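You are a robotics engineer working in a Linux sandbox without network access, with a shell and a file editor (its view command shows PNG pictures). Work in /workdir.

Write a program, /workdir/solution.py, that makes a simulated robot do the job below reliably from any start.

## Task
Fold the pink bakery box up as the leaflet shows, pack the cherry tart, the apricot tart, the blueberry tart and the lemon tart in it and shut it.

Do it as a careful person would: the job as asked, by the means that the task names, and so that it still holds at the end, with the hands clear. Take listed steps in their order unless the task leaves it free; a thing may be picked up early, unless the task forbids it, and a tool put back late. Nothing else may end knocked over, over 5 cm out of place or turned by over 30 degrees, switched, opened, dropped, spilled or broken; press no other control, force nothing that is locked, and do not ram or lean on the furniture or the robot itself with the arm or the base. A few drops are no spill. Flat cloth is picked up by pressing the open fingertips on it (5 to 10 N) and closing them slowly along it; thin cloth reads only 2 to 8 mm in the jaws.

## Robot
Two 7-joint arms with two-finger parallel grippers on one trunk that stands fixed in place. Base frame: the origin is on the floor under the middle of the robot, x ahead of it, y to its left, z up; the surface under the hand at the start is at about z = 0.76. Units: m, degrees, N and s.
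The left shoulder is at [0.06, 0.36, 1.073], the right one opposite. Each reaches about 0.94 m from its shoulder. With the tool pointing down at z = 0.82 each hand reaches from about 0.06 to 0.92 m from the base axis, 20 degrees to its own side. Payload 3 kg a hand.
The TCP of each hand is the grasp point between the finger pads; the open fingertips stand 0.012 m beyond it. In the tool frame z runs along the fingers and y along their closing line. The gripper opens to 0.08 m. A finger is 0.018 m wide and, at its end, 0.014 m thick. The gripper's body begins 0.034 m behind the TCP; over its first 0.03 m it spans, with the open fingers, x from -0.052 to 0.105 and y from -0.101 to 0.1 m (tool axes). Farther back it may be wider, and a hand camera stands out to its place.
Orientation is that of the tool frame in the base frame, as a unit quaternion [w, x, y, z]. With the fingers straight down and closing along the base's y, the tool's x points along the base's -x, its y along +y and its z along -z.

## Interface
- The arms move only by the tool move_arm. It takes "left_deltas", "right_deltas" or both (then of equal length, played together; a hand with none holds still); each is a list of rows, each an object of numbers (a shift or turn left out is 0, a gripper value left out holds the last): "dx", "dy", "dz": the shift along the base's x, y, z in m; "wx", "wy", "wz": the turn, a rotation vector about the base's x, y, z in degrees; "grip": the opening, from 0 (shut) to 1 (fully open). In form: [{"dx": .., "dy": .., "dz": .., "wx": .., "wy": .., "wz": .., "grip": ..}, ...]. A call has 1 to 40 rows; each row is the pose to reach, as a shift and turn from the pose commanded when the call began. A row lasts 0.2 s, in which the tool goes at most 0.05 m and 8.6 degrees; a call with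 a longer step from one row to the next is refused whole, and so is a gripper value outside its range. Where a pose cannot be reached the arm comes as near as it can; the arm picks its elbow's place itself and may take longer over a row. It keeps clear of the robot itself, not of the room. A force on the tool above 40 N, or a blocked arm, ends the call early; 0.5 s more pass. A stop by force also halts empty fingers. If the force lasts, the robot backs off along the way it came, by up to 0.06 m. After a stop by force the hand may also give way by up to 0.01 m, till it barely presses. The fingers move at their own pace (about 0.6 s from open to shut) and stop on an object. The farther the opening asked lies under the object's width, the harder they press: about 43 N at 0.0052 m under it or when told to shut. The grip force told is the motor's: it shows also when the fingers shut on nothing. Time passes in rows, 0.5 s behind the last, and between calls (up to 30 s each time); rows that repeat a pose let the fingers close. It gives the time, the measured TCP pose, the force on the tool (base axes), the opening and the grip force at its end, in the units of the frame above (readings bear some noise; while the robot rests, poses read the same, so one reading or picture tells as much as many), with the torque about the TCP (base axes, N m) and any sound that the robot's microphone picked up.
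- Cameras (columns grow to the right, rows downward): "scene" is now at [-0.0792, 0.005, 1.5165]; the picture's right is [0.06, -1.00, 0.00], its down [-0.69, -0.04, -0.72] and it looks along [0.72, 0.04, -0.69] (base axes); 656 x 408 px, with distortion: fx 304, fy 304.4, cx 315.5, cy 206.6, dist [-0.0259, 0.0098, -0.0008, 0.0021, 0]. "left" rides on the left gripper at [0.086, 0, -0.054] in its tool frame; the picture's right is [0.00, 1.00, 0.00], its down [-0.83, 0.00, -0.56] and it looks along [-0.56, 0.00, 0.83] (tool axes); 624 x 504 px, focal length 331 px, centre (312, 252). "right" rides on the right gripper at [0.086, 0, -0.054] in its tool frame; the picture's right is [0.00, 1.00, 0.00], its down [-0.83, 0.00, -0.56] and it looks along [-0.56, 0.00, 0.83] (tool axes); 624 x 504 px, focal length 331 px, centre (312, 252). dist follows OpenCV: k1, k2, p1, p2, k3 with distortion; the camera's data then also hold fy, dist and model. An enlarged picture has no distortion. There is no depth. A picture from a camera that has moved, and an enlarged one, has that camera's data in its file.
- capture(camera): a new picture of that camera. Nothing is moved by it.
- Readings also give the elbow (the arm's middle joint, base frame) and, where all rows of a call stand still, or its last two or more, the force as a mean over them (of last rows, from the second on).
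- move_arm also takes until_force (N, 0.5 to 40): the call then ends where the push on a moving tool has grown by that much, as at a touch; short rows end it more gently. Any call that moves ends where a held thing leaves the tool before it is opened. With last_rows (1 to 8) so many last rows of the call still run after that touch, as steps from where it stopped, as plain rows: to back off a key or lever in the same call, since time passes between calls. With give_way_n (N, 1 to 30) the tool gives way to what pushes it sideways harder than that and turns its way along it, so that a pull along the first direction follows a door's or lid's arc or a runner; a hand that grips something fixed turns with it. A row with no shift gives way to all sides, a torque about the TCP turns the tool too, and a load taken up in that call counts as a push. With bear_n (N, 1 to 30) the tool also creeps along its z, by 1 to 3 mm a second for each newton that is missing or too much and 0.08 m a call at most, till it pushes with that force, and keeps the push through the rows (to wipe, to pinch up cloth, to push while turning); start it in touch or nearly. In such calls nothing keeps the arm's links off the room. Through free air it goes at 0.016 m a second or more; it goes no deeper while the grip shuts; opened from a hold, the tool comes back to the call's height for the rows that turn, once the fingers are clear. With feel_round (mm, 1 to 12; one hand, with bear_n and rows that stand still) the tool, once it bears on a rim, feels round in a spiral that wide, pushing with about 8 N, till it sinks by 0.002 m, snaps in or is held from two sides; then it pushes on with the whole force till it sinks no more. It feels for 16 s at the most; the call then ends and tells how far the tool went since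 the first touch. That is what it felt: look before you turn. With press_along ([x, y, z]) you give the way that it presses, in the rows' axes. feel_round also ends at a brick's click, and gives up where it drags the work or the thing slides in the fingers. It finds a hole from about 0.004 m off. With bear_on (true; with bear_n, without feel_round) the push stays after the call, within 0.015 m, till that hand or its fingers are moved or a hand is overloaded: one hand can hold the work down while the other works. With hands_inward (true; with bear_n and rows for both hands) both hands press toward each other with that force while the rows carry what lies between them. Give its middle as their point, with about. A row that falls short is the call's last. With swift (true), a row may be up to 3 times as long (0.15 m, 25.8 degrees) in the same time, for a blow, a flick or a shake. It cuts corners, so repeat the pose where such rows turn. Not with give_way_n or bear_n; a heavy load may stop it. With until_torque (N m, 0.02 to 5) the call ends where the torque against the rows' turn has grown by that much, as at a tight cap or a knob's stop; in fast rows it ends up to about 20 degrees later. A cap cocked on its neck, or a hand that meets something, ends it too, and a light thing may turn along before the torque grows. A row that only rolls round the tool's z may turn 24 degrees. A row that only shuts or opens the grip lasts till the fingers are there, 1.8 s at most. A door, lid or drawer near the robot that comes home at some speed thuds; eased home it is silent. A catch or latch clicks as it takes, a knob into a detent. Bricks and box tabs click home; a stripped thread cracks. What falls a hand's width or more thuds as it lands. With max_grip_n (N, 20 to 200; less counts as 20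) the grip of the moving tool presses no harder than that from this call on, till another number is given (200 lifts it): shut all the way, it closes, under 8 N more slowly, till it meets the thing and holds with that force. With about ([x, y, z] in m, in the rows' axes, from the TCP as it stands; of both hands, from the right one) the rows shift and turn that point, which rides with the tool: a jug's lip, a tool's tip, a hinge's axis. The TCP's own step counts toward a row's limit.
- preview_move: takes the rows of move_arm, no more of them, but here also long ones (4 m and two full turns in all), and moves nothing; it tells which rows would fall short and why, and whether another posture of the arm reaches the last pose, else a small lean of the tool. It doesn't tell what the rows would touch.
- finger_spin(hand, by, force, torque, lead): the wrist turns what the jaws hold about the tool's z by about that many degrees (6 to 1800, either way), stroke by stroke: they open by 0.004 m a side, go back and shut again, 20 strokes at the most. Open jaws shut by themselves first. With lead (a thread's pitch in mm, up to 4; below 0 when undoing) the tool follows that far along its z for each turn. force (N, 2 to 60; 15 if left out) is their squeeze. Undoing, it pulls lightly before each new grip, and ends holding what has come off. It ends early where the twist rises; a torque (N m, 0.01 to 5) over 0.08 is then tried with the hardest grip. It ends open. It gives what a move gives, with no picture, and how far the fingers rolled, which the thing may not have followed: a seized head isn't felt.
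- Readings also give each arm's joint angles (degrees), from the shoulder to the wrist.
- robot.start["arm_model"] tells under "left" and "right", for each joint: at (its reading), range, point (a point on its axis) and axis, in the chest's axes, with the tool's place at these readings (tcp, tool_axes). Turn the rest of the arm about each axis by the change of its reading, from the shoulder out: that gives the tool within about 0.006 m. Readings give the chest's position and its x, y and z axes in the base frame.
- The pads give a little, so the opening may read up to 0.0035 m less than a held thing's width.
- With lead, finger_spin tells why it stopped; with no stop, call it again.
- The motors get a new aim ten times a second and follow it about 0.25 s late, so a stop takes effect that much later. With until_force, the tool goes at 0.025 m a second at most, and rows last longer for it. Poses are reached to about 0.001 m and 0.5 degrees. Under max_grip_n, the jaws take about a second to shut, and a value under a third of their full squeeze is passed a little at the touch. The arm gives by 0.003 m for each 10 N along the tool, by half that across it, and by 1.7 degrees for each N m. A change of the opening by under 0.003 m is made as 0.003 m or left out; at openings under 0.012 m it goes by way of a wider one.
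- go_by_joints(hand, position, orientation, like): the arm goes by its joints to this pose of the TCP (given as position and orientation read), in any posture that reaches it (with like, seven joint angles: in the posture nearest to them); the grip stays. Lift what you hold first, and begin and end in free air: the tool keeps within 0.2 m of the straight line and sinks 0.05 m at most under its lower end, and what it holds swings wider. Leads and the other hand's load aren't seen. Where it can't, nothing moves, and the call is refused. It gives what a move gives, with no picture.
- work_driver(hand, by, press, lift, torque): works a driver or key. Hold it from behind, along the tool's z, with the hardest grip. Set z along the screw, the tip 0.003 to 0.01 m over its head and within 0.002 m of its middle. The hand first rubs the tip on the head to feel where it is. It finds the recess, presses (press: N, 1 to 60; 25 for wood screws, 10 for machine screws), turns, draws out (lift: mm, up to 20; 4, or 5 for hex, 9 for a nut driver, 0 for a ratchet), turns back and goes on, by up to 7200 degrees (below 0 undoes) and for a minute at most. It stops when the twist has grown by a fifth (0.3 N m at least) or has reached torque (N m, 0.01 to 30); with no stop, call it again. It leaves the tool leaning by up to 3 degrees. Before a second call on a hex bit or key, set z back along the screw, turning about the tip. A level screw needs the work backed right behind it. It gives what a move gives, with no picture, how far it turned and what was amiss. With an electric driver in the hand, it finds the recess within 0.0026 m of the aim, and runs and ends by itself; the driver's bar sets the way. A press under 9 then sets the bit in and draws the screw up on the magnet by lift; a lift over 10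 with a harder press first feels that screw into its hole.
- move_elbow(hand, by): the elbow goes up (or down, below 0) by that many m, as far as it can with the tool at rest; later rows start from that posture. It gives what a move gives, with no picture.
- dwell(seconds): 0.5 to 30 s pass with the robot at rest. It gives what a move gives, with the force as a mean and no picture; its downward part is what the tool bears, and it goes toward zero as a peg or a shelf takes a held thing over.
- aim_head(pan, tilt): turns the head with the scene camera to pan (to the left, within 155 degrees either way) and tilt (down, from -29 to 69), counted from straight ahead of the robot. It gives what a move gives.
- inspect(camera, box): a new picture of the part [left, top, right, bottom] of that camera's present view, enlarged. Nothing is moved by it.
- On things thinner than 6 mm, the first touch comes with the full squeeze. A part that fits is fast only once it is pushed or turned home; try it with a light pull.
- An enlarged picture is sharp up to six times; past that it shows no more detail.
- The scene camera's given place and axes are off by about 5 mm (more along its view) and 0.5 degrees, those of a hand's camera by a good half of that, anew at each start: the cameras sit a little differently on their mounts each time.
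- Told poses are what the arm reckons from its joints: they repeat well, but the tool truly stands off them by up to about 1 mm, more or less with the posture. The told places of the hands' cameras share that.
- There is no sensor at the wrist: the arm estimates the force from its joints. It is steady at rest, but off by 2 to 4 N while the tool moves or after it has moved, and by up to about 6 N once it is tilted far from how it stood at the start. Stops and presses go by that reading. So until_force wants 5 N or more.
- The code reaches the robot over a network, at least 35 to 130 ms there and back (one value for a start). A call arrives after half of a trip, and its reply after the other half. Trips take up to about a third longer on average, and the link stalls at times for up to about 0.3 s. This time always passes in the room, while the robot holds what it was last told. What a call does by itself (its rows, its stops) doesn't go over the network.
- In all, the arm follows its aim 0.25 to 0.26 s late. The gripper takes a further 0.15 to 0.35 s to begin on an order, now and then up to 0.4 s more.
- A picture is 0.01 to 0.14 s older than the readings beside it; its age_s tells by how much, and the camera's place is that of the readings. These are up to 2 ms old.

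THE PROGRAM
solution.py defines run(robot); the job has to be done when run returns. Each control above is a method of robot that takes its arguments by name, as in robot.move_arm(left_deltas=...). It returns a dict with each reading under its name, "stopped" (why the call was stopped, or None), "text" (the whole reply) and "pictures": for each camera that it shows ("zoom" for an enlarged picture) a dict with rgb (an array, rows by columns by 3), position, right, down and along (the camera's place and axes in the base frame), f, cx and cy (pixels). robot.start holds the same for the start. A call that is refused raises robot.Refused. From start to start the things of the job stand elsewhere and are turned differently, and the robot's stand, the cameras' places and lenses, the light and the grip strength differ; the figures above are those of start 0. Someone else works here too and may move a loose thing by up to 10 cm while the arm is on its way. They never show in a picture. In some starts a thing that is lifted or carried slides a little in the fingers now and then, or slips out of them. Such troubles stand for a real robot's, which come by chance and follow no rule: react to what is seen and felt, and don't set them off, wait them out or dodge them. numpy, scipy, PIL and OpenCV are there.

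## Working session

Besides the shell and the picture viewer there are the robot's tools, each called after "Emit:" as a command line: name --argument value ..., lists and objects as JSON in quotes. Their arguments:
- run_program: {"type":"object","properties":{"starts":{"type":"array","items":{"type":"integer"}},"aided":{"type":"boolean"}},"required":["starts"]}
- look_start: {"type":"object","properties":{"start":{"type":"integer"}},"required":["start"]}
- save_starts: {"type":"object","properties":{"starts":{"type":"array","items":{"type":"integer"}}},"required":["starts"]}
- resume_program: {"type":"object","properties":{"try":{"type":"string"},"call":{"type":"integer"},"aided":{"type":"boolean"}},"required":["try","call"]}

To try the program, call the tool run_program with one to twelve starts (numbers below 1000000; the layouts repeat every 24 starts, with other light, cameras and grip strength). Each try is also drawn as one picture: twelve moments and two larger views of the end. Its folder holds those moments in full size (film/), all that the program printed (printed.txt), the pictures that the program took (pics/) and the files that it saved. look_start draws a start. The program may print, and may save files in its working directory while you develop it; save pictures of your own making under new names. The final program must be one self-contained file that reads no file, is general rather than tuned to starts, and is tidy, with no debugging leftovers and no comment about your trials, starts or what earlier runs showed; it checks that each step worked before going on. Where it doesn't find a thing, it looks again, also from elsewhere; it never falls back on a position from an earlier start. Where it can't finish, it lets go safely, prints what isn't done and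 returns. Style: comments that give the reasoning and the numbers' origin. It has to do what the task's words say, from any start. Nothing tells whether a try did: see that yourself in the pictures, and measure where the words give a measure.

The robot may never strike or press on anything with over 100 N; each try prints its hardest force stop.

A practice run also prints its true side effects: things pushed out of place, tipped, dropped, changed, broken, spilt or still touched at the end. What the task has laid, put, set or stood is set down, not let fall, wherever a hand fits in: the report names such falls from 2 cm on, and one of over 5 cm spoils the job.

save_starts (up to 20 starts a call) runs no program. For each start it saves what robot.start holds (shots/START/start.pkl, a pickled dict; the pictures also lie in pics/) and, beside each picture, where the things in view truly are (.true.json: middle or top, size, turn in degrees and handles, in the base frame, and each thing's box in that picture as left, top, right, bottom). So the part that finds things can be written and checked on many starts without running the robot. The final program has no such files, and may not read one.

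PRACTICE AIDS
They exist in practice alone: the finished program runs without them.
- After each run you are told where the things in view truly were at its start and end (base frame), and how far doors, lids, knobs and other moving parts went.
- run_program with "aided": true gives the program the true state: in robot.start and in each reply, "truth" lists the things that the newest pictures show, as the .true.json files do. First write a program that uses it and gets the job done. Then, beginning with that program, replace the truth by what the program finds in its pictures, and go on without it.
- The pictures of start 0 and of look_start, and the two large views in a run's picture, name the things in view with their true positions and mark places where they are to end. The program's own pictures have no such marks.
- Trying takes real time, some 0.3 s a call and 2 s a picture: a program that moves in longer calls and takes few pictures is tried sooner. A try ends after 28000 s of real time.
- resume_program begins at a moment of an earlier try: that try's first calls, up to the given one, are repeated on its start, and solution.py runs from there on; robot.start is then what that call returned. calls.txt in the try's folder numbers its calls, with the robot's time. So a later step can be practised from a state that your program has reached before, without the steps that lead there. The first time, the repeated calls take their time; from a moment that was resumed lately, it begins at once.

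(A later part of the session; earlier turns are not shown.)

```bash
cd /workdir && cat src/p5_pack.py
```

```text
# Places for the tarts (u, v). They leave a finger's width between them, and room for the flap.
SLOTS = [(u, v) for v in (0.034, -0.028) for u in (-0.035, 0.035)]
TART_GRIP = TABLE + 0.0255    # TCP height: the pads take the crust and the palm clears the walls


def on_lid(back, lid, r):
    """In (v, height): the point of the lid r from its crease, and the way out of the lid's top."""
    point = np.array([END + WALL * cos(back) + r * cos(back + lid), WALL * sin(back) + r * sin(back + lid)])
    return point, np.array([sin(back + lid), -cos(back + lid)])


class Job(Fold):
    """Packing and shutting. For these the box stands beside the tray with its lid to the right."""

    def packing_needs(self, box):
        # Where the tray is so near that the right hand reaches two tarts, it fills the back slots.
        near = sum(self.arms.slack("right", place, upright(0)) > 0.01 for place in self.tarts.values())
        return dict(left=[(box.at(*SLOTS[2 if near > 1 else 0], 0.025), tool(box, 90, -5))],
                    right=[(box.at(0, -END, 0.038), tool(box, 0))], supported=[box.at(SIDE, -0.038)],
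                    clear=[box.at(u, -0.1) for u in (-SIDE, 0, SIDE)])

    # The back wall

    def raise_back(self):
        self.station(180, self.packing_needs)
        self.side_grip("left", RIGHT)
        self.confirm(v=-0.15)
        if self.box["back"] < 10:
            self.lift_lid()
            self.box["back"] = 17.0
            self.look("back", v=-0.15)
        self.swing_back()
        self.box["back"] = 45.0
        self.let_go("left")
        self.look("back", v=-0.08)

    def lift_lid(self):
        """Takes the lid by its near wing and swings it up round the back wall's crease, far enough that
        a finger fits under it afterwards."""
        def at(part):
            point, top = on_lid(42 * part, 5 * part, 0.102 + 0.001 * part)
            axes = self.box.axes @ turn(X * (23 * part - 15)) @ turn(Y * -5) @ upright(-90)
            return self.box.at(0.083, *(point - top * 0.035)), axes

        self.pinch("right", *at(0), 0.04, max_grip_n=20)
        self.arms.move("right", [*map(at, np.linspace(0, 1, 14)), *[at(1)] * 20, *map(at, np.linspace(1, 0.4, 6))])
        self.let_go("right")

    def swing_back(self):
        """Pushes the lid up from beneath with both fingers till the back wall stands upright."""
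        along, up = tip_ways(50)

        def at(back, lid):
            r = np.interp(back, [11, 90], [0.120, 0.130])
            # While the lid is flatter than the fingers, its end rides on their backs.
            point, top = on_lid(back, lid, r if back + lid >= 40 else 0.1446)
            tip = point + CARD / 2 * top + along * (0 if back + lid >= 40 else 0.1446 - r)
            tip -= up * 0.009 * np.clip(-4 * up @ top, -1, 1)
            return self.box.at(0, *(tip - along * TIP)), tool(self.box, 90, 50)

        first = int(max(11, self.box["back"] - 8))
        place, axes = at(first, 0)
        behind = place + self.box.axes @ Y * 0.045
        self.travel("right", behind + Z * 0.1, axes, 0.056)
        self.arms.enter("right", behind, axes)
        self.arms.move("right", [at(first, 0)], step=0.02)
        self.arms.move("right", [*(at(back, back / 8) for back in range(first, 90, 3)), *[at(90, 18)] * 15])
        self.arms.move("right", [at(back, back / 7 - 6) for back in range(85, 35, -5)])
        self.arms.fly("right", [(self.arms.aim["right"][0] + self.box.axes @ Y * 0.09, axes)])

    # The tarts

    def packed(self, name):
        u, v, _ = (self.tarts[name] - self.box.at(0, 0)) @ self.box.axes
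        return abs(u) < SIDE - 0.025 and -0.038 < v < END - 0.025

    def putting(self, hand, slot, lean):
        """The pose that sets a tart down. The hand leans 10 degrees at most here, as its palm is just
        above the walls; a tart that was taken with more lean touches with its edge."""
        s = 1 if hand == "left" else -1
        place = self.box.at(*slot, TART_GRIP - 0.001 - LEVEL + 0.02 * sin(max(0, lean - 10)))
        return place, tool(self.box, 90 * s, -s * min(lean, 10))

    def way_to_pack(self, name, slot):
        """The best (merit, hand, orientation, lean) to take a tart with for a slot."""
        place = self.tarts[name] * [1, 1, 0] + Z * TART_GRIP
        others = np.array([self.tarts[other] for other in self.tarts if other != name]) - place
        best = (-np.inf,)
        for hand in HANDS:
            low, high = self.arms.yaw_range(hand, place)
            for lean in (0, 5, 10, 15, 20):
                reach = self.arms.slack(hand, *self.putting(hand, slot, lean))
                for yaw in range(-90, 91, 10):
                    axes = upright(yaw) @ turn(Y * -lean)
                    # The open fingers fill 30 to 46 mm from the middle; a tart's radius is 25 mm.
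                    beside = np.maximum(abs(abs(others @ upright(yaw))[:, :2] - [0, 0.038]) - [0.009, 0.008], 0)
                    room = np.linalg.norm(beside, axis=1).min() - 0.025
                    merit = min(reach, self.arms.slack(hand, place, axes), 0.01) + min(room, 0.005) - 1e-4 * lean
                    merit -= 1e-5 * abs(yaw - (-90 if hand == "left" else 90)) + 0.002 * (hand == "right")
                    if low < yaw < high and merit > best[0]:
                        best = merit, hand, axes, lean
        return best

    def choose_slot(self, name):
        """The slot for this tart that leaves the others within reach of theirs too."""
        waiting = [name] + [other for other in TARTS if other != name and not self.packed(other)]
        free = sorted(SLOTS, key=lambda slot: -min([np.linalg.norm((self.box.at(*slot) - self.tarts[other])[:2])
                                                    for other in TARTS if other not in waiting], default=0))
        free = free[:len(waiting)]
        merit = {(tart, slot): self.way_to_pack(tart, slot)[0] for tart in waiting for slot in free}
        return max(itertools.permutations(free), key=lambda slots: sorted(merit[pair] for pair in zip(waiting, slots)))[0]

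    def spot(self, name):
        """Finds a tart anew: where it was, then on the way to the box, then all round."""
        here, middle = self.tarts[name], self.box.at(0, 0)
        for place in (here, (here + middle) / 2, middle, here + 0.2 * Y, here + 0.1 * X):
            hand = "left" if place[1] > -0.15 else "right"
            self.park(OTHER[hand])
            picture = self.view(hand, place[0] - 0.04, place[1], height=0.32)
            if np.linalg.norm(place - middle) < 0.1:
                box, support = self.match(picture, self.box)
                self.box = box if support > 0.55 else self.box
            seen = find_tarts(picture, picture.place)
            self.tarts.update(seen)
            if name in seen:
                return
        raise Snag("the %s tart is not to be seen" % name)

    def pack(self, name):
        arms = self.arms
        self.spot(name)
        if self.packed(name):
            return
        slot = self.choose_slot(name)
        _, hand, axes, lean = self.way_to_pack(name, slot)
        self.park(OTHER[hand])
        # The last look is from just above, in case the tart was moved meanwhile.
        for _ in range(3):
            place = self.tarts[name] * [1, 1, 0] + Z * TART_GRIP
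            arms.fly(hand, [(place + Z * 0.085, axes, 0.06)])
            seen = find_tarts(self.picture(hand), place)
            if name not in seen:
                raise Snag("the %s tart is not under the hand" % name)
            self.tarts[name] = seen[name]
            if np.linalg.norm((seen[name] - place)[:2]) < 0.006:
                break
        place = self.tarts[name] * [1, 1, 0] + Z * TART_GRIP
        arms.fly(hand, [(place + Z * 0.025, axes)])
        arms.enter(hand, place, axes)
        # The crust gives 1 mm for about 0.55 N, so 5 mm under its width hold it with 3 N; 7 N would dent it.
        arms.grip(hand, 0.045)
        if arms.reply[hand + "_grasp_force"] < 0.8:
            raise Snag("the %s tart was not gripped" % name)
        # It is carried as low as the walls allow.
        over = Z * (WALL + 0.008)
        put, put_axes = self.putting(hand, slot, lean)
        arms.move(hand, [(place + over, axes), (put + over, put_axes)], step=0.025, loaded=True)
        box, support = self.match(self.picture(hand), self.box)
        if support < 0.3 or np.linalg.norm(box.at(0, 0) - self.box.at(0, 0)) > 0.008:
            # The box is not where it was: the tart waits while the other hand looks.
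            arms.move(hand, [(place + over, axes)], step=0.025, loaded=True)
            self.look(hand=OTHER[hand], v=-0.15 if hand == "left" else 0.15)
            self.park(OTHER[hand])
            put, put_axes = self.putting(hand, slot, lean)
            arms.move(hand, [(put + over, put_axes)], step=0.025, loaded=True)
        arms.move(hand, [(put + Z * 0.012, put_axes)], step=0.012, loaded=True)
        arms.move(hand, [(put, put_axes)], step=0.003, loaded=True)
        arms.grip(hand, 0.055)
        arms.rise(hand, 0.09)
        self.tarts[name] = put
        self.spot(name)

    # Shutting

    def lid_push(self, back, lid, r):
        """Wide open jaws behind the lid: one finger pushes the lid at r, and as that tips over, the hand
        rights itself so that the other finger keeps the back wall upright."""
        lean = min(50, np.degrees(np.arccos(min(1, (0.069 * sin(lid) + CARD / 2) / FULL))))
        along, up = tip_ways(lean)
        point, top = on_lid(back, lid, r)
        tip = point + top * (CARD / 2 + max(0, -FINGER * up @ top))
        return self.box.at(0.02, *(tip - up * FULL / 2 - along * TIP)), tool(self.box, 180, lean), FULL

    def flap_push(self, lid, flap, off=0.0):
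        """The left fingertips on the flap, 27 mm from its crease."""
        along, up = tip_ways(-25)
        angle = 90 + lid + flap
        tip = on_lid(90, lid, LID)[0] + 0.027 * np.array([cos(angle), sin(angle)])
        tip += (CARD / 2 + off) * np.array([sin(angle), -cos(angle)])
        return self.box.at(0, *(tip - 0.008 * up - 0.011 * along)), tool(self.box, 90, -25), 0.024

    def shut(self):
        arms = self.arms
        self.station(180, self.packing_needs)
        self.park("left")
        self.look("back", v=-0.08)
        # The left fingertips press on the front wall, lying low to stay clear of the flap.
        along, up = tip_ways(-47)
        self.touch_down("left", self.box.at(0, *([-0.073, WALL + CARD / 2] + up * 0.008 - along * TIP)),
                        tool(self.box, 90, -47), 0.048)
        arms.bear("left", 18)
        self.confirm(v=-0.12)
        backward = self.box.axes @ Y
        first = int(min(self.box["back"], 80))
        place, axes, _ = self.lid_push(first, self.box["lid"] + 3, 0.122)
        self.travel("right", place + backward * 0.06 + Z * 0.06, axes, FULL)
        arms.move("right", [(place + backward * 0.04, axes), (place, axes)], step=0.02)
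        arms.move("right", [self.lid_push(back, 5 + (back - 47) / 8, 0.122) for back in np.linspace(first, 90, 13)])
        arms.move("right", [self.lid_push(90, 13, r) for r in np.linspace(0.122, 0.069, 8)])
        arms.move("right", [self.lid_push(90, lid, 0.069) for lid in np.linspace(15, 65, 30)])
        # The flap would land on the front wall, so it is bent in and led down inside.
        arms.rise("left", 0.012)
        arms.shift("left", -backward * 0.03)
        arms.fly("left", [self.flap_push(65, 70, 0.025), self.flap_push(65, 70, 0.01)])
        arms.move("left", [self.flap_push(65, flap) for flap in np.linspace(68, 106, 14)])
        for lid in (68, 71, 74, 77):
            arms.move("right", [self.lid_push(90, lid, 0.069)])
            arms.move("left", [self.flap_push(lid, np.interp(lid, [65, 77], [106, 101]))])
        arms.move("left", [self.flap_push(77, 101, 0.006)])
        arms.shift("left", Z * 0.01 - backward * 0.02)
        arms.move("right", [self.lid_push(90, lid, 0.069) for lid in (79, 81, 83, 85, 87, 88, 89, 90, 90, 90)])
        arms.shift("right", (backward + Z) * 0.01)
        arms.shift("right", backward * 0.03 + Z * 0.08)
        self.box.update(back=88.0, lid=92.0, flap=88.0)
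        self.park("left")
        self.look("back", v=0.0)

    # The whole job

    def steps(self):
        """In order: what is to be done, how, how to tell that it is, and the panels that it moves."""
        def folding(what, do, panels, least, also=lambda: True):
            return what, do, lambda: all(self.box[name] > least for name in panels) and also(), panels

        sides, wings = ([(kind, s) for s in (LEFT, RIGHT)] for kind in ("side", "wing"))
        ears = [("ear", s, e) for s in (LEFT, RIGHT) for e in (FRONT, BACK)]
        return [("find the blank and the tarts", self.survey, lambda: self.edge is not None, []),
                folding("lift the sides", self.lift_sides, sides, 22),
                folding("stand the sides up", self.crease_sides, sides, 83),
                folding("fold the ears in", self.fold_ears, ears, 77),
                folding("roll the front wall in", self.fold_front, ["front"], 80, lambda: self.box["inner"] > 160),
                folding("fold the wings", self.fold_wings, wings, 87),
                folding("fold the flap", self.fold_flap, ["flap"], 55),
                folding("raise the back wall", self.raise_back, ["back"], 35),
                *[("pack the %s tart" % name, lambda name=name: self.pack(name), lambda name=name: self.packed(name), [])
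                  for name in TARTS],
                folding("shut the lid", self.shut, ["back"], 83, lambda: self.box["lid"] > 83)]

    def attempt(self, what, do, done, panels):
        """Up to four goes at a step. After a snag both hands let go, and the box is looked at again."""
        snagged = False
        for _ in range(4):
            try:
                if snagged:
                    self.withdraw()
                    if self.edge is not None:
                        self.look(*panels)
                    snagged = False
                if not done():
                    do()
                if done():
                    return
            except (Snag, self.robot.Refused) as snag:
                print("Trying to %s: %s." % (what, snag))
                snagged = True
        raise GiveUp("could not " + what)

    def withdraw(self):
        for hand in reversed(HANDS):
            self.let_go(hand)
        self.park("left")


def run(robot):
    job = Job(robot)
    steps = job.steps()
    try:
        while steps:
            job.attempt(*steps[0])
            del steps[0]
    except GiveUp as reason:
        print("Stopped: %s. Not done: %s." % (reason, "; ".join(what for what, *_ in steps)))
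    try:
        job.withdraw()
        job.park("right", 0.25)
    except (Snag, robot.Refused) as snag:
        print("The hands could not be taken quite clear: %s." % snag)
```

```bash
cd /workdir && cat src/p2_eyes.py
```

```text
# The blank, measured in pictures of it. u runs across it and v from its front to its lid,
# both from the middle of the base.
TABLE = 0.76
CARD = 0.003
LEVEL = TABLE + 0.0013        # the creases lie in the middle of the card
SIDE, END = 0.0915, 0.0765    # the base's creases
EAR = 0.0733                  # the ears' creases
WALL = 0.0512                 # height of a wall
LID = 0.1431                  # from the lid's crease to the flap's
WING = 0.087                  # the wings' creases
BALANCE = 0.055               # v of the blank's centre of mass
LEFT, RIGHT, FRONT, BACK = -1, 1, -1, 1


def both_halves(half):
    return half + [(-u, v) for u, v in reversed(half)]


def panel_table():
    """Name -> (parent, a point of its crease, the way out from the crease, outline)."""
    top, lid = -END - WALL, END + WALL
    inner = [(0.0885, -0.1345), (0.0858, -0.1836), (0.067, -0.1836), (0.065, -0.1863),
             (0.034, -0.1863), (0.032, -0.1836)]
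    panels = {
        "base": (None, (0, 0), (0, 1), both_halves([(SIDE, -END), (SIDE, END)])),
        "front": ("base", (0, -END), (0, -1), both_halves([(0.0925, -END), (0.0925, top)])),
        "top": ("front", (0, top), (0, -1), both_halves([(0.0925, top), (0.0925, -0.1345)])),
        "inner": ("top", (0, -0.1345), (0, -1), both_halves(inner)),
        "back": ("base", (0, END), (0, 1), both_halves([(0.091, END), (0.091, lid)])),
        "lid": ("back", (0, lid), (0, 1), both_halves([(WING, lid), (WING, lid + LID)])),
        "flap": ("lid", (0, lid + LID), (0, 1), both_halves([(0.082, lid + LID), (0.0704, 0.313)])),
    }
    wing = [(0.007, 0), (0.008, 0.008), (0.0125, 0.017), (0.022, 0.025), (0.034, 0.033),
            (0.052, 0.043), (0.12, 0.043), (0.1355, 0)]
    ear = [(0.0945, EAR), (0.0945, 0.1326), (0.130, 0.1326), (0.1405, 0.113), (0.1405, EAR)]
    for s in (LEFT, RIGHT):
        side = [(SIDE, -0.075), (SIDE + 0.051, -0.075), (SIDE + 0.051, 0.075), (SIDE, 0.075)]
        panels["side", s] = ("base", (s * SIDE, 0), (s, 0), [(s * u, v) for u, v in side])
        panels["wing", s] = ("lid", (s * WING, 0), (s, 0), [(s * (WING + u), lid + v) for v, u in wing])
        for e in (FRONT, BACK):
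            panels["ear", s, e] = (("side", s), (0, e * EAR), (0, e), [(s * u, e * v) for u, v in ear])
    return {name: (parent, np.append(crease, 0.0), np.append(out, 0.0), np.pad(outline, ((0, 0), (0, 1))))
            for name, (parent, crease, out, outline) in panels.items()}


PANELS = panel_table()


def rim_points():
    """Points every 6 mm along all outlines: their panels' numbers, places and directions, and whether
    they lie on a cut edge rather than on a crease between two panels."""
    outlines = [outline for *_, outline in PANELS.values()]
    found = []
    for number, outline in enumerate(outlines):
        for a, b in zip(outline, np.roll(outline, -1, 0)):
            length = np.linalg.norm(b - a)
            count = max(1, int(length / 0.006))
            for point in a + (b - a) * (np.arange(count)[:, None] + 0.5) / count:
                gaps = [cv2.pointPolygonTest(np.float32(other[:, :2]), tuple(point[:2]), True) for other in outlines]
                found.append((number, point, (b - a) / length, sorted(gaps)[-2] < -0.0003))
    return map(np.array, zip(*found))


RIM_PANEL, RIM, RIM_WAY, RIM_CUT = rim_points()


class Box(dict):
    """Where the box is ("x", "y", "yaw") and how far each panel is folded. The creases on either side
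    of the narrow "top" cannot be told apart, so "inner" is their sum."""

    def but(self, changes):
        return Box({**self, **changes})

    def shifted(self, by):
        return self.but({"x": self["x"] + by[0], "y": self["y"] + by[1]})

    def facing(self):
        """The box as it lies, or end for end if its lid is to the right. Its base is alike either way."""
        return self.but({"yaw": wrap(2 * self["yaw"]) / 2})

    @property
    def axes(self):
        return turn(Z * self["yaw"])

    def at(self, u, v, height=0.0):
        return np.array([self["x"], self["y"], LEVEL]) + self.axes @ [u, v, height]

    def frames(self):
        """For each panel the turn and shift that take it from the flat blank to where it is."""
        frames = {"base": (self.axes, self.at(0, 0))}
        for name, (parent, crease, out, _) in PANELS.items():
            if parent:
                axes, origin = frames[parent]
                fold = turn(np.cross(out, Z) * (self["inner"] / 2 if name in ("top", "inner") else self[name]))
                frames[name] = axes @ fold, origin + axes @ (crease - fold @ crease)
        return frames

    def outlines(self):
        return [PANELS[name][3] @ axes.T + origin for name, (axes, origin) in self.frames().items()]

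    def rim(self):
        """The rim points, their directions and their panels' normals."""
        axes, origins = (np.array(part)[RIM_PANEL] for part in zip(*self.frames().values()))
        return np.einsum("nij,nj->ni", axes, RIM) + origins, np.einsum("nij,nj->ni", axes, RIM_WAY), axes[:, :, 2]


def sample(image, pixels, border=0.0):
    return cv2.remap(image, pixels.astype(np.float32), None, cv2.INTER_LINEAR, borderValue=border)


class Picture:
    """A hand camera's picture with its pinkness (1 card, 0 anything else) and what the robot hides."""

    def __init__(self, shot, mount, robot_parts):
        self.rgb, self.mount, self.f = shot["rgb"], mount, shot["f"]
        self.place = np.array(shot["position"])
        self.axes = np.array([shot["right"], shot["down"], shot["along"]])
        self.centre = np.array([shot["cx"], shot["cy"]])
        # Logarithms make light and shade drop out and a colour cast a mere offset.
        self.log = np.log(self.rgb.astype(np.float32) + 10)
        self.open = 1 - self.cover([cv2.convexHull(self.project(part).astype(np.float32))[:, 0]
                                    for part in robot_parts]).astype(np.float32)
        pink = cv2.GaussianBlur(self.log @ np.float32([1, -2, 1]), (0, 0), 0.7)
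        levels = np.array([-0.12, 0.35])   # table and card under white light
        seen = pink[self.open > 0][::7]
        for _ in range(4):
            groups = seen[seen < levels.mean()], seen[seen >= levels.mean()]
            levels = [np.median(group) if len(group) > 300 else level for group, level in zip(groups, levels)]
            levels = np.array([levels[0], max(levels[1], levels[0] + 0.25)])
        self.pink = np.clip((pink - levels[0]) / (levels[1] - levels[0]), 0, 1).astype(np.float32)

    def project(self, points, mount=None):
        """Pixels of points. The mount is how far the camera is shifted and turned from its data."""
        mount = self.mount if mount is None else mount
        local = ((points - self.place) @ self.axes.T - mount[:3]) @ turn(mount[3:])
        return self.centre + self.f * local[..., :2] / np.maximum(local[..., 2:], 0.01)

    def cover(self, polygons):
        mask = np.zeros(self.rgb.shape[:2], np.uint8)
        for polygon in polygons:
            cv2.fillPoly(mask, [np.round(polygon * 16).astype(np.int32)], 1, shift=4)
        return mask

    def shadow(self, box):
        return self.cover(map(self.project, box.outlines()))

    def plan(self, image, middle, half, step):
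        """An image as seen from straight above at the height of middle: rows along x, columns along y."""
        offsets = np.arange(-round(half / step), round(half / step) + 1) * step
        points = middle + offsets[:, None, None] * X + offsets[None, :, None] * Y
        return sample(image, self.project(points)), points

    def agreement(self, box):
        """How much more pink than not there is where the box would be, in pixels."""
        return float(((2 * self.pink - 1) * self.open)[self.shadow(box) > 0].sum())

    def ear_line(self, box, ear):
        """From 0 to 1: how clearly an ear's upper edge shows, as a line of bare core against the pink."""
        axes, origin = box.frames()[ear]
        pixels = self.project(np.linspace(*PANELS[ear][3][3:], 12) @ axes.T + origin)[None]
        return float(((1 - sample(self.pink, pixels)) * sample(self.open, pixels)).mean())

    def edges(self, box, reach):
        """Looks up to reach pixels across the box's contour for the step from card to no card.
        Gives the rim points that found it, their outward directions, the pixels where they belong,
        and how many had a clear view."""
        points, ways, normals = box.rim()
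        pixels = self.project(points)
        way = self.project(points + 1e-3 * ways) - pixels
        out = way[:, ::-1] * [1, -1] / np.linalg.norm(way, axis=1, keepdims=True)
        shadow = self.shadow(box).astype(np.float32)
        probe = sample(shadow, pixels[:, None] + np.array([-6, -3, -2, 2, 3, 6])[:, None] * out[:, None])
        ahead, behind = probe[:, 3:].mean(1), probe[:, :3].mean(1)
        out[ahead > behind] *= -1
        # A crease is pink all round, but at a cut edge the pink ends with the face that the camera sees.
        normals *= np.sign(((self.place - points) * normals).sum(1, keepdims=True))
        bulge = ((self.project(points + CARD / 2 * normals) - pixels) * out).sum(1)
        bulge = np.where(RIM_CUT, bulge, abs(bulge))
        offsets = np.arange(-reach - 3, reach + 3.1, 0.5)
        lines = pixels[:, None] + (bulge[:, None] + offsets)[..., None] * out[:, None]
        clear = (abs(ahead - behind) > 0.9) & (sample(self.open, lines).min(1) > 0.99)
        pink = sample(self.pink, lines)
        steps = np.lib.stride_tricks.sliding_window_view(pink, 13, 1) @ np.sign(np.arange(6, -7, -1)) / 6
        best = np.argmax(steps - 0.2 * abs(offsets[6:-6]) / reach, 1)
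        rows = np.arange(len(best))
        found = np.flatnonzero(clear & (steps[rows, best] > 0.5))
        window = pink[rows[:, None], best[:, None] + np.arange(13)][found]
        inside, outside = window[:, :2].mean(1), window[:, -2:].mean(1)
        filled = (window.mean(1) - outside) / np.maximum(inside - outside, 0.3)
        exact = offsets[6:-6][best[found]] + (filled - 0.5) * 6.5
        return found, out[found], pixels[found] + exact[:, None] * out[found], clear.sum()


def search(picture, box, middle, turns):
    """Slides and turns the box's contour over the pink of a picture, in steps of 4 mm."""
    step, half = 0.004, 0.36
    vote = np.where(picture.pink > 0.5, 1, -0.4).astype(np.float32) * picture.open
    field, points = picture.plan(vote, middle, half + 0.24, step)
    # The walls are drawn where this camera would see them on the table.
    eye = picture.place
    flat = [eye + (outline - eye) * (eye[2] - LEVEL) / (eye[2] - outline[:, 2:]) - box.at(0, 0)
            for outline in box.outlines()]
    best = (-np.inf,)
    for by in turns:
        shape = np.zeros((2 * round(half / step) + 1,) * 2, np.uint8)
        for outline in flat:
            cells = ((outline @ turn(Z * by).T)[:, 1::-1] + half) / step
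            cv2.fillPoly(shape, [np.round(cells * 16).astype(np.int32)], 1, shift=4)
        template = 2.0 * shape - cv2.dilate(shape, np.ones((9, 9), np.uint8))
        scores = cv2.matchTemplate(field, template.astype(np.float32), cv2.TM_CCORR)
        row, column = np.unravel_index(scores.argmax(), scores.shape)
        x, y, _ = points[row + len(shape) // 2, column + len(shape) // 2]
        best = max(best, (scores.max(), x, y, wrap(box["yaw"] + by)))
    return box.but(dict(zip(("x", "y", "yaw"), best[1:])))


def fit(pictures, box, leeway, mounts=(), reaches=(12, 8, 5, 3, 3)):
    """Draws the box's contour onto the pink's by robust least squares. leeway tells which of the
    box's numbers may change, and by how much. The given camera mounts are corrected as well.
    Returns the box and the share of its contour that lies within 1.5 pixels of an edge."""
    mount_leeway = [0.003] * 3 + [0.3] * 3    # as the cameras' data state
    scale = np.array([*leeway.values()] + mount_leeway * len(mounts))
    start = np.concatenate([[box[name] for name in leeway], *mounts])

    def settle(change):
        values = start + change * scale
        for k, mount in enumerate(mounts):
            mount[:] = values[len(leeway) + 6 * k:][:6]
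        return box.but(dict(zip(leeway, values)))

    def misses(change, edges):
        points = settle(change).rim()[0]
        return np.concatenate([((picture.project(points[found]) - goal) * out).sum(1)
                               for picture, (found, out, goal, _) in zip(pictures, edges)])

    change = np.zeros(len(scale))
    for reach in reaches:
        edges = [picture.edges(settle(change), reach) for picture in pictures]
        miss = misses(change, edges)
        slope = np.array([(misses(change + 0.01 * unit, edges) - miss) / 0.01 for unit in np.eye(len(scale))])
        step = np.zeros(len(scale))
        for _ in range(5):
            # Neighbouring points err alike, so each counts as if it were good to 2 pixels only.
            weighted = slope * 0.25 / (1 + ((miss + step @ slope) / (reach / 4)) ** 2)
            step = -np.linalg.solve(weighted @ slope.T + np.eye(len(scale)), weighted @ miss + change)
        change += step
    support = (abs(misses(change, edges)) < 1.5).sum() / max(100, sum(edge[3] for edge in edges))
    return settle(change), support


# Colours as log(red / green) and log(green / blue), measured in pictures. Tarts in packing order.
TARTS = {"cherry": (1.3, 0.1), "apricot": (0.7, 1.5), "blueberry": (0.4, -0.3), "lemon": (0.25, 1.65)}
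OTHER_COLOURS = [(0.38, 0.6), (0.5, 0.05), (0.15, 0.2)]   # pastry, card, table and tin
TART_TOP = TABLE + 0.0225     # of a filling, on the tray or in the box


def find_tarts(picture, middle):
    """The middles of the fillings (discs of 20 mm radius in a pastry rim) that a picture shows."""
    step = 0.0015
    chroma, points = picture.plan(-np.diff(picture.log), middle * [1, 1, 0] + Z * TART_TOP, 0.4, step)
    seen = sample(picture.open, picture.project(points)) > 0.99
    colours = np.float32([*TARTS.values(), *OTHER_COLOURS])
    kind = np.array([((chroma - colour) ** 2) @ np.float32([2, 1]) for colour in colours]).argmin(0)
    radius = np.hypot(*np.mgrid[-18:19, -18:19]) * step

    def share(mask, low, high):
        ring = ((radius >= low) & (radius < high)).astype(np.float32)
        return cv2.filter2D(mask.astype(np.float32), -1, ring / ring.sum(), borderType=cv2.BORDER_CONSTANT)

    crust = np.minimum(2 * share(chroma[..., 1] > 0.25, 0.021, 0.025), 1) * (share(seen, 0, 0.023) > 0.99)
    found = {}
    for number, name in enumerate(TARTS):
        filling = (kind == number) & seen
        score = (share(filling, 0, 0.018) - share(filling, 0.023, 0.027)) * crust
        if score.max() > 0.6:
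            near = np.linalg.norm(points - points.reshape(-1, 3)[score.argmax()], axis=2) < 0.024
            found[name] = points[near & filling].mean(0)
    return found


def find_table_edge(pictures):
    """The x of the table's near edge: the sharpest change of colour that runs all along y."""
    steps = []
    for picture in pictures:
        middle = np.array([0.6, picture.place[1], TABLE])
        colour, points = picture.plan(picture.log, middle, 0.25, 0.002)
        usable = picture.plan(picture.open * (picture.pink < 0.5), middle, 0.25, 0.002)[0] > 0.99
        change = colour[:-4] - colour[4:]
        change[~(usable[:-4] & usable[4:])] = np.nan
        steps.append(change)
    steps = np.concatenate(steps, 1)
    sharpness = [np.linalg.norm(np.nanmedian(row, 0)) if np.isfinite(row).sum() > 150 else 0 for row in steps]
    return points[2 + np.argmax(np.convolve(sharpness, np.ones(3), "same")), 0, 0]
```

```bash
cd /workdir && cat src/p3_watch.py && cat dv.py && cat xp.py && cat bld.sh && cat mock.py && cat sub.py
```

```text
class Watch:
    """What the robot knows of the box, the tarts and the table, and how it looks at them."""

    def __init__(self, robot):
        self.robot = robot
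        self.arms = Arms(robot)
        self.mounts = {hand: np.zeros(6) for hand in HANDS}
        self.box = Box(dict.fromkeys(["x", "y", "yaw", *PANELS], 0.0))
        self.edge = None      # x of the table's near edge
        self.tarts = {}       # last seen places
        self.tray = None      # its middle and axes

    def robot_parts(self, hand):
        """Point sets whose hulls cover what of the robot can get into a hand's picture."""
        def block(xs, ys, zs):
            return np.array([(x, y, z) for x in xs for y in ys for z in zs])

        parts = []
        for which in HANDS:
            place, axes = self.arms.pose(which)
            pad = self.arms.opening(which) / 2
            own = [np.vstack([block((-0.011, 0.011), (s * (pad - 0.001), s * (pad + thick)), [z])
                              for thick, z in ((0.015, 0.013), (0.028, -0.034))]) for s in (-1, 1)]
            if which != hand:
                own += [block((-0.033, 0.033), (-0.105, 0.105), (-0.034, -0.11)),
                        block((-0.055, 0.11), (-0.03, 0.03), (-0.05, -0.11)),
                        block((-0.055, 0.055), (-0.055, 0.055), (-0.11, -0.28))]
            parts += [points @ axes.T + place for points in own]
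        return parts

    def picture(self, hand):
        shot = self.robot.capture(camera=hand)["pictures"][hand]
        return Picture(shot, self.mounts[hand], self.robot_parts(hand))

    def view(self, hand, x, y, yaw=0.0, lean=14.0, height=0.36):
        """A picture from above (x, y). From 0.36 m the whole blank fits in, at about 1 mm a pixel."""
        self.clear(hand)
        self.arms.view(hand, np.array([x, y, TABLE + height]), yaw, lean)
        return self.picture(hand)

    def roof(self):
        """A TCP height at which a hand passes over the box."""
        return max(LEVEL + WALL, np.vstack(self.box.outlines())[:, 2].max()) + 0.05

    def clear(self, hand):
        place, _ = self.arms.aim[hand]
        if place[2] < self.roof() - 0.01:
            self.arms.rise(hand, self.roof() - place[2] + 0.01)

    def travel(self, hand, place, axes, opening):
        """To a pose above the work, over the box rather than through it."""
        self.clear(hand)
        over = np.array([*place[:2], max(place[2], self.roof())])
        self.arms.fly(hand, [(over, axes, opening), (place, axes)])

    def park(self, hand, away=0.45):
        """Aside from the box, high enough to pass over anything on the table."""
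        s = 1 if hand == "left" else -1
        place = np.array([0.5, self.box["y"] + s * away, TABLE + 0.26])
        if np.linalg.norm(place - self.arms.aim[hand][0]) > 0.02:
            self.travel(hand, place, upright(-60 * s), 0.0)

    def survey(self):
        """Finds the blank, the tarts and the table's edge, and how the cameras truly sit."""
        pictures = [self.view("left", 0.6, 0.22)]
        self.find_all_tarts(pictures[0])
        for x, y in ((0.6, -0.28), (0.6, -0.55), (0.75, -0.3)):
            picture = self.view("right", x, y)
            pictures.append(picture)
            rough = search(picture, self.box, picture.place * [1, 1, 0] + [0.1, 0, LEVEL], range(0, 360, 5))
            box, support = fit([picture], rough, {"x": 0.02, "y": 0.02, "yaw": 5})
            if support > 0.3:
                break
        else:
            raise GiveUp("no flat pink box was found")
        self.box = box
        self.edge = find_table_edge(pictures)
        # A camera's error turns with its hand, so views from opposite sides tell it from the box's place.
        x, y, _ = box.at(0, 0.06)
        pictures = [self.view("right", x - 0.04, y), self.view("right", x + 0.03, y - 0.05, 180, 20)]
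        self.arms.view("right", np.array([0.55, y - 0.3, TABLE + 0.36]), 90)
        pictures += [self.view("left", x - 0.03, y + 0.25, -90, 5), self.view("left", x - 0.08, y + 0.2)]
        self.box, _ = fit(pictures, box, {"x": 0.02, "y": 0.02, "yaw": 5}, list(self.mounts.values()))
        self.park("left")

    def find_all_tarts(self, picture):
        """Looks from further places until all four tarts are seen."""
        self.tarts = {}
        for y in (0.4, 0.05, 0.6, None):
            self.tarts.update(find_tarts(picture, picture.place + 0.1 * X))
            if len(self.tarts) == len(TARTS):
                # The tarts stand in a rectangle that is longer the way the tray is.
                places = np.array([*self.tarts.values()])
                self.tray = places.mean(0), np.linalg.svd(places - places.mean(0))[2][:2].T
                return
            if y is not None:
                picture = self.view("left", 0.68, y)
        raise GiveUp("only these tarts were found: " + ", ".join(self.tarts))

    def tray_gap(self, points):
        """How far points keep from the tray, which measures 0.19 by 0.145 m."""
        middle, axes = self.tray
        return (abs((points - middle) @ axes) - [0.095, 0.0725]).max(-1)

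    def likeliest(self, picture, box, name):
        """Tries all angles of a panel, and with the front or back wall those of what hangs on it.
        Where the picture does not tell them apart, the expected ones win."""
        names = {"front": ["front", "inner"], "back": ["back", "lid"]}.get(name, [name])
        limits = {"front": (-3, 95), "inner": (-3, 183), "back": (-3, 95)}
        step = 3 if len(names) == 1 else 8

        def angles(name):
            low, high = limits.get(name, (-40, 125))
            return [angle for angle in box[name] + np.arange(-60, 61) * step if low < angle < high]

        def merit(trial):
            line = 500 * picture.ear_line(trial, name) if name[0] == "ear" else 0
            return picture.agreement(trial) + line - 2 * sum(abs(trial[name] - box[name]) for name in names)

        return max((box.but(dict(zip(names, values))) for values in itertools.product(*map(angles, names))), key=merit), names

    def match(self, picture, box, unsure=()):
        """Fits the box to a picture. The panels in unsure may stand at any angle."""
        leeway = {"x": 0.01, "y": 0.01, "yaw": 3.0}
        box, _ = fit([picture], box, leeway, reaches=(12, 8, 5))
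        leeway.update({name: 2.0 for name in PANELS if box[name]})
        for name in unsure:
            box, names = self.likeliest(picture, box, name)
            leeway.update(dict.fromkeys(names, 6.0))
        return fit([picture], box, leeway, reaches=(8, 5, 3, 3))

    def look(self, *unsure, hand="right", v=-0.06):
        """Finds the box anew, from above the point of its middle line that lies v to the left.
        A true fit has 85 % of its contour or more on edges; a poorer one gets a second opinion."""
        fits = []
        for dx, dy in ((-0.04, 0.0), (-0.09, -0.05), (0.02, -0.08)):
            x, y, _ = self.box.facing().at(0, v)
            picture = self.view(hand, x + dx, y + (dy if hand == "right" else -dy))
            fits.append(self.match(picture, self.box, unsure))
            if fits[-1][1] < 0.8:
                moved = search(picture, self.box, self.box.at(0, 0), range(-45, 46, 5))
                fits.append(self.match(picture, moved, unsure))
            box, support = max(fits, key=lambda fitted: fitted[1])
            if support > 0.75:
                break
        if support < 0.5:
            raise Snag("the box does not look as it should")
        self.box = box

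    def confirm(self, *unsure, **where):
        """Looks again once a hand holds the box, in case it was moved while that hand was on its way."""
        before = self.box
        self.look(*unsure, **where)
        if max(np.linalg.norm(self.box.at(0, v) - before.at(0, v)) for v in (0, 0.15)) > 0.015:
            raise Snag("the box has moved")
"""dv.py [stop-prefix|-] [run-dir stage-prefix]: builds the dev solution"""
import sys,pickle,subprocess,re
a=sys.argv[1:]+['-']; state=None
names=["find the blank and the tarts","lift the sides","stand the sides up","fold the ears in","roll the front wall in","fold the wings","fold the flap","raise the back wall"]+["pack the %s tart"%n for n in("cherry","apricot","blueberry","lemon")]+["shut the lid"]
stop=next((n for n in names if a[0] in n),None) if a[0]!='-' else None
if len(a)>3:
    state=[s for s in map(eval,open(f'runs/{a[1]}/states.txt')) if a[2] in s['what']][0]; print('resume',a[1],'call',state['n'])
arm={h:{'point':pickle.load(open('shots/0/start.pkl','rb'))['arm_model'][h]['point']} for h in('left','right')}
open('/tmp/dev.py','w').write(f"STOP={stop!r}; STATE={state!r}; SKIP={state and state['what']!r}; N0={state['n'] if state else 0}; ARM={arm!r}\n"+open('ex/dev.py').read())
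subprocess.run(['./bld.sh','/tmp/dev.py'])
"""xp.py run-dir stage 'box changes dict' file : experiment build; file defines go(j,a,peek)"""
import sys,pickle,subprocess
run,stage,ch,fn=sys.argv[1:5]
state=[s for s in map(eval,open(f'runs/{run}/states.txt')) if stage in s['what']][0]; state['box'].update(eval(ch))
arm={h:{'point':pickle.load(open('shots/0/start.pkl','rb'))['arm_model'][h]['point']} for h in('left','right')}
open('/tmp/dev.py','w').write(f"STOP=None; STATE={state!r}; SKIP=None; N0=0; ARM={arm!r}\n"+open('ex/dev.py').read()+open(fn).read()+'''
def _run(spy):
    j=Job(spy); a=j.arms
    def peek(label='',hand='right',names=('front wall','wall top','inner wall')):
        r=a.reply; t=spy.capture(camera=hand)['truth']; t=t['things'] if isinstance(t,dict) else t
        T={x['name'].replace('pink bakery box','').strip():x for x in t}
        print(label,'uvz',((a.pose(hand)[0]-j.box.at(0,0))@j.box.axes*1e3).round(1),'F',r[hand+'_force'],'op',r[hand+'_opening'],r[hand+'_grasp_force'],'clk',a.clicks,[T[n]['now'] if n in T else None for n in names],(T['']['centre'],T['']['tilt']) if '' in T else '')
    go(j,a,peek)
''')
subprocess.run(['./bld.sh','/tmp/dev.py'])
#!/bin/sh
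cd /workdir; for f in src/p*.py; do cat $f; printf '\n\n'; done > /tmp/all.py
python3 - "$@" <<'P'
import sys
s=open('/tmp/all.py').read().rstrip()+'\n'
for f in sys.argv[1:]: s+='\n\n'+open(f).read()
open('/workdir/solution.py','w').write(s)
P
"""dry run of the motions on all layouts: python errors, row limits, reach"""
import sys,pickle,subprocess,time
subprocess.run(['./bld.sh']); 
import kin,lay
exec(open('solution.py').read())
np.set_printoptions(precision=3,suppress=True)
class Fake:
    class Refused(Exception): pass
    def __init__(s,k):
        s.start=pickle.load(open(f'shots/{k}/start.pkl','rb')); s.r={a:b for a,b in s.start.items() if a not in('pictures','arm_model')}; s.t=0; s.bad={}; s.thick=.003
        s.arm={h:kin.Arm(s.start,h) for h in HANDS}; s.q={h:np.radians(s.start[h+'_joint angles']) for h in HANDS}
    def move_arm(s,**k):
        s.r=dict(s.r,stopped=None,text='')
        for h in HANDS:
            rows=k.get(h+'_deltas')
            if not rows: continue
            assert len(rows)<=40
            w,x,y,z=s.r[h+'_orientation']; R0=Rotation.from_quat([x,y,z,w]).as_matrix(); p0=np.array(s.r[h+'_position']); p,R=p0,R0
            fr=sys._getframe(1); st=[]
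            while fr: st.append(fr.f_code.co_name); fr=fr.f_back
            if 'feel' in st: rows=rows[:int(.008/.0015)+1]; s.r['stopped']='as much as was asked'
            for i,r in enumerate(rows):
                pn=p0+[r['dx'],r['dy'],r['dz']]; Rn=turn([r['wx'],r['wy'],r['wz']])@R0
                assert np.linalg.norm(pn-p)<.05 and np.linalg.norm(turn_vector(Rn@R.T))<8.6,(st,pn-p,turn_vector(Rn@R.T)); p,R=pn,Rn
                if 'grip' in r: s.r[h+'_opening']=max(.0105 if s.job.box['inner']>60 and 'carry' in st or 'latch_front' in st else .003,r['grip']*.08)
                if i%4==3 or i==len(rows)-1:
                    s.q[h],e=s.arm[h].ik(p,R,s.q[h],it=25,margin=0.01)
                    if e>.002:
                        key=h[0]+' '+'<'.join(x for x in st if x not in('play','move','attempt','run','<lambda>','<module>','fly')); s.bad[key]=max(s.bad.get(key,(0,)),(round(float(e),3),p.round(3).tolist(),np.degrees(s.q[h]).round().tolist())); s.q[h][1:6]=np.radians([50,0,70,0,60])
            if 'pry' in st and 'bear_n' in k and len(rows)>5: p=p+np.array(k['press_along'])*.006
            x,y,z,w=Rotation.from_matrix(R).as_quat(); s.r[h+'_position']=p; s.r[h+'_orientation']=[w,x,y,z]; s.r[h+'_grasp_force']=3; s.t+=len(rows)*.2+.6
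        return s.r
Watch.picture=lambda s,h:type('P',(),{'place':np.zeros(3)})
Watch.match=lambda s,p,b,u=():(b,1)
def survey(s): s.box.update(x=B['centre'][0],y=B['centre'][1],yaw=B['yaw']); s.edge=EDGE; s.tarts=dict(TT); P=np.array([*TT.values()]); s.tray=P.mean(0),np.linalg.svd(P-P.mean(0))[2][:2].T; s.view('right',.6,-.3); s.park('left')
Watch.survey=survey
def find_tarts(p,m): return dict(F.job.tarts)
_c=Fold.carry
def carry(s,g): _c(s,g); print('   carry',np.array([s.box['x']-s.edge,s.box['y'],s.box['yaw']]),end='')
Fold.carry=carry
_d=Fold.drag
def drag(s,g): _d(s,g); print('   drag',np.array([s.box['x']-s.edge,s.box['y'],s.box['yaw']]),end='')
Fold.drag=drag
_i=Job.__init__
def init(s,r): _i(s,r); r.job=s
Job.__init__=init
_w=Job.choose_slot
def cs(s,n): r=_w(s,n); w=s.way_to_pack(n,r); print('\n     ' if n=='cherry' else '',n[:2],r,round(w[0],3),w[1],w[3],round(s.arms.lean_and_yaw(w[1],s.tarts[n],w[2])[3]),end=''); return r
Job.choose_slot=cs
for k in map(int,sys.argv[1:]):
    T=lay.things(k); B=T['pink bakery box']; TT={n:np.array([*T[n+' tart']['centre'][:2],TART_TOP]) for n in TARTS}
    EDGE=.6 if k in(3,7,9,10,17,20) else .552
    print('\n##',k,B['centre'],B['yaw'],'edge',EDGE,'tray',np.mean([*TT.values()],0)[:2]); F=Fake(k); t0=time.time(); run(F); print('\n  t',round(F.t),'cpu',round(time.time()-t0))
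    for a,b in F.bad.items(): print('  !!',a,b)
def sub(f,*pairs):
    f='/workdir/'+f; s=open(f).read()
    for a,b in zip(pairs[::2],pairs[1::2]):
        assert s.count(a)==1,(f,a,s.count(a))
        s=s.replace(a,b)
    open(f,'w').write(s)
def between(f,a,b,new):
    f='/workdir/'+f; s=open(f).read(); i=s.index(a); j=s.index(b,i+1) if b else len(s); open(f,'w').write(s[:i]+new+s[j:])
```

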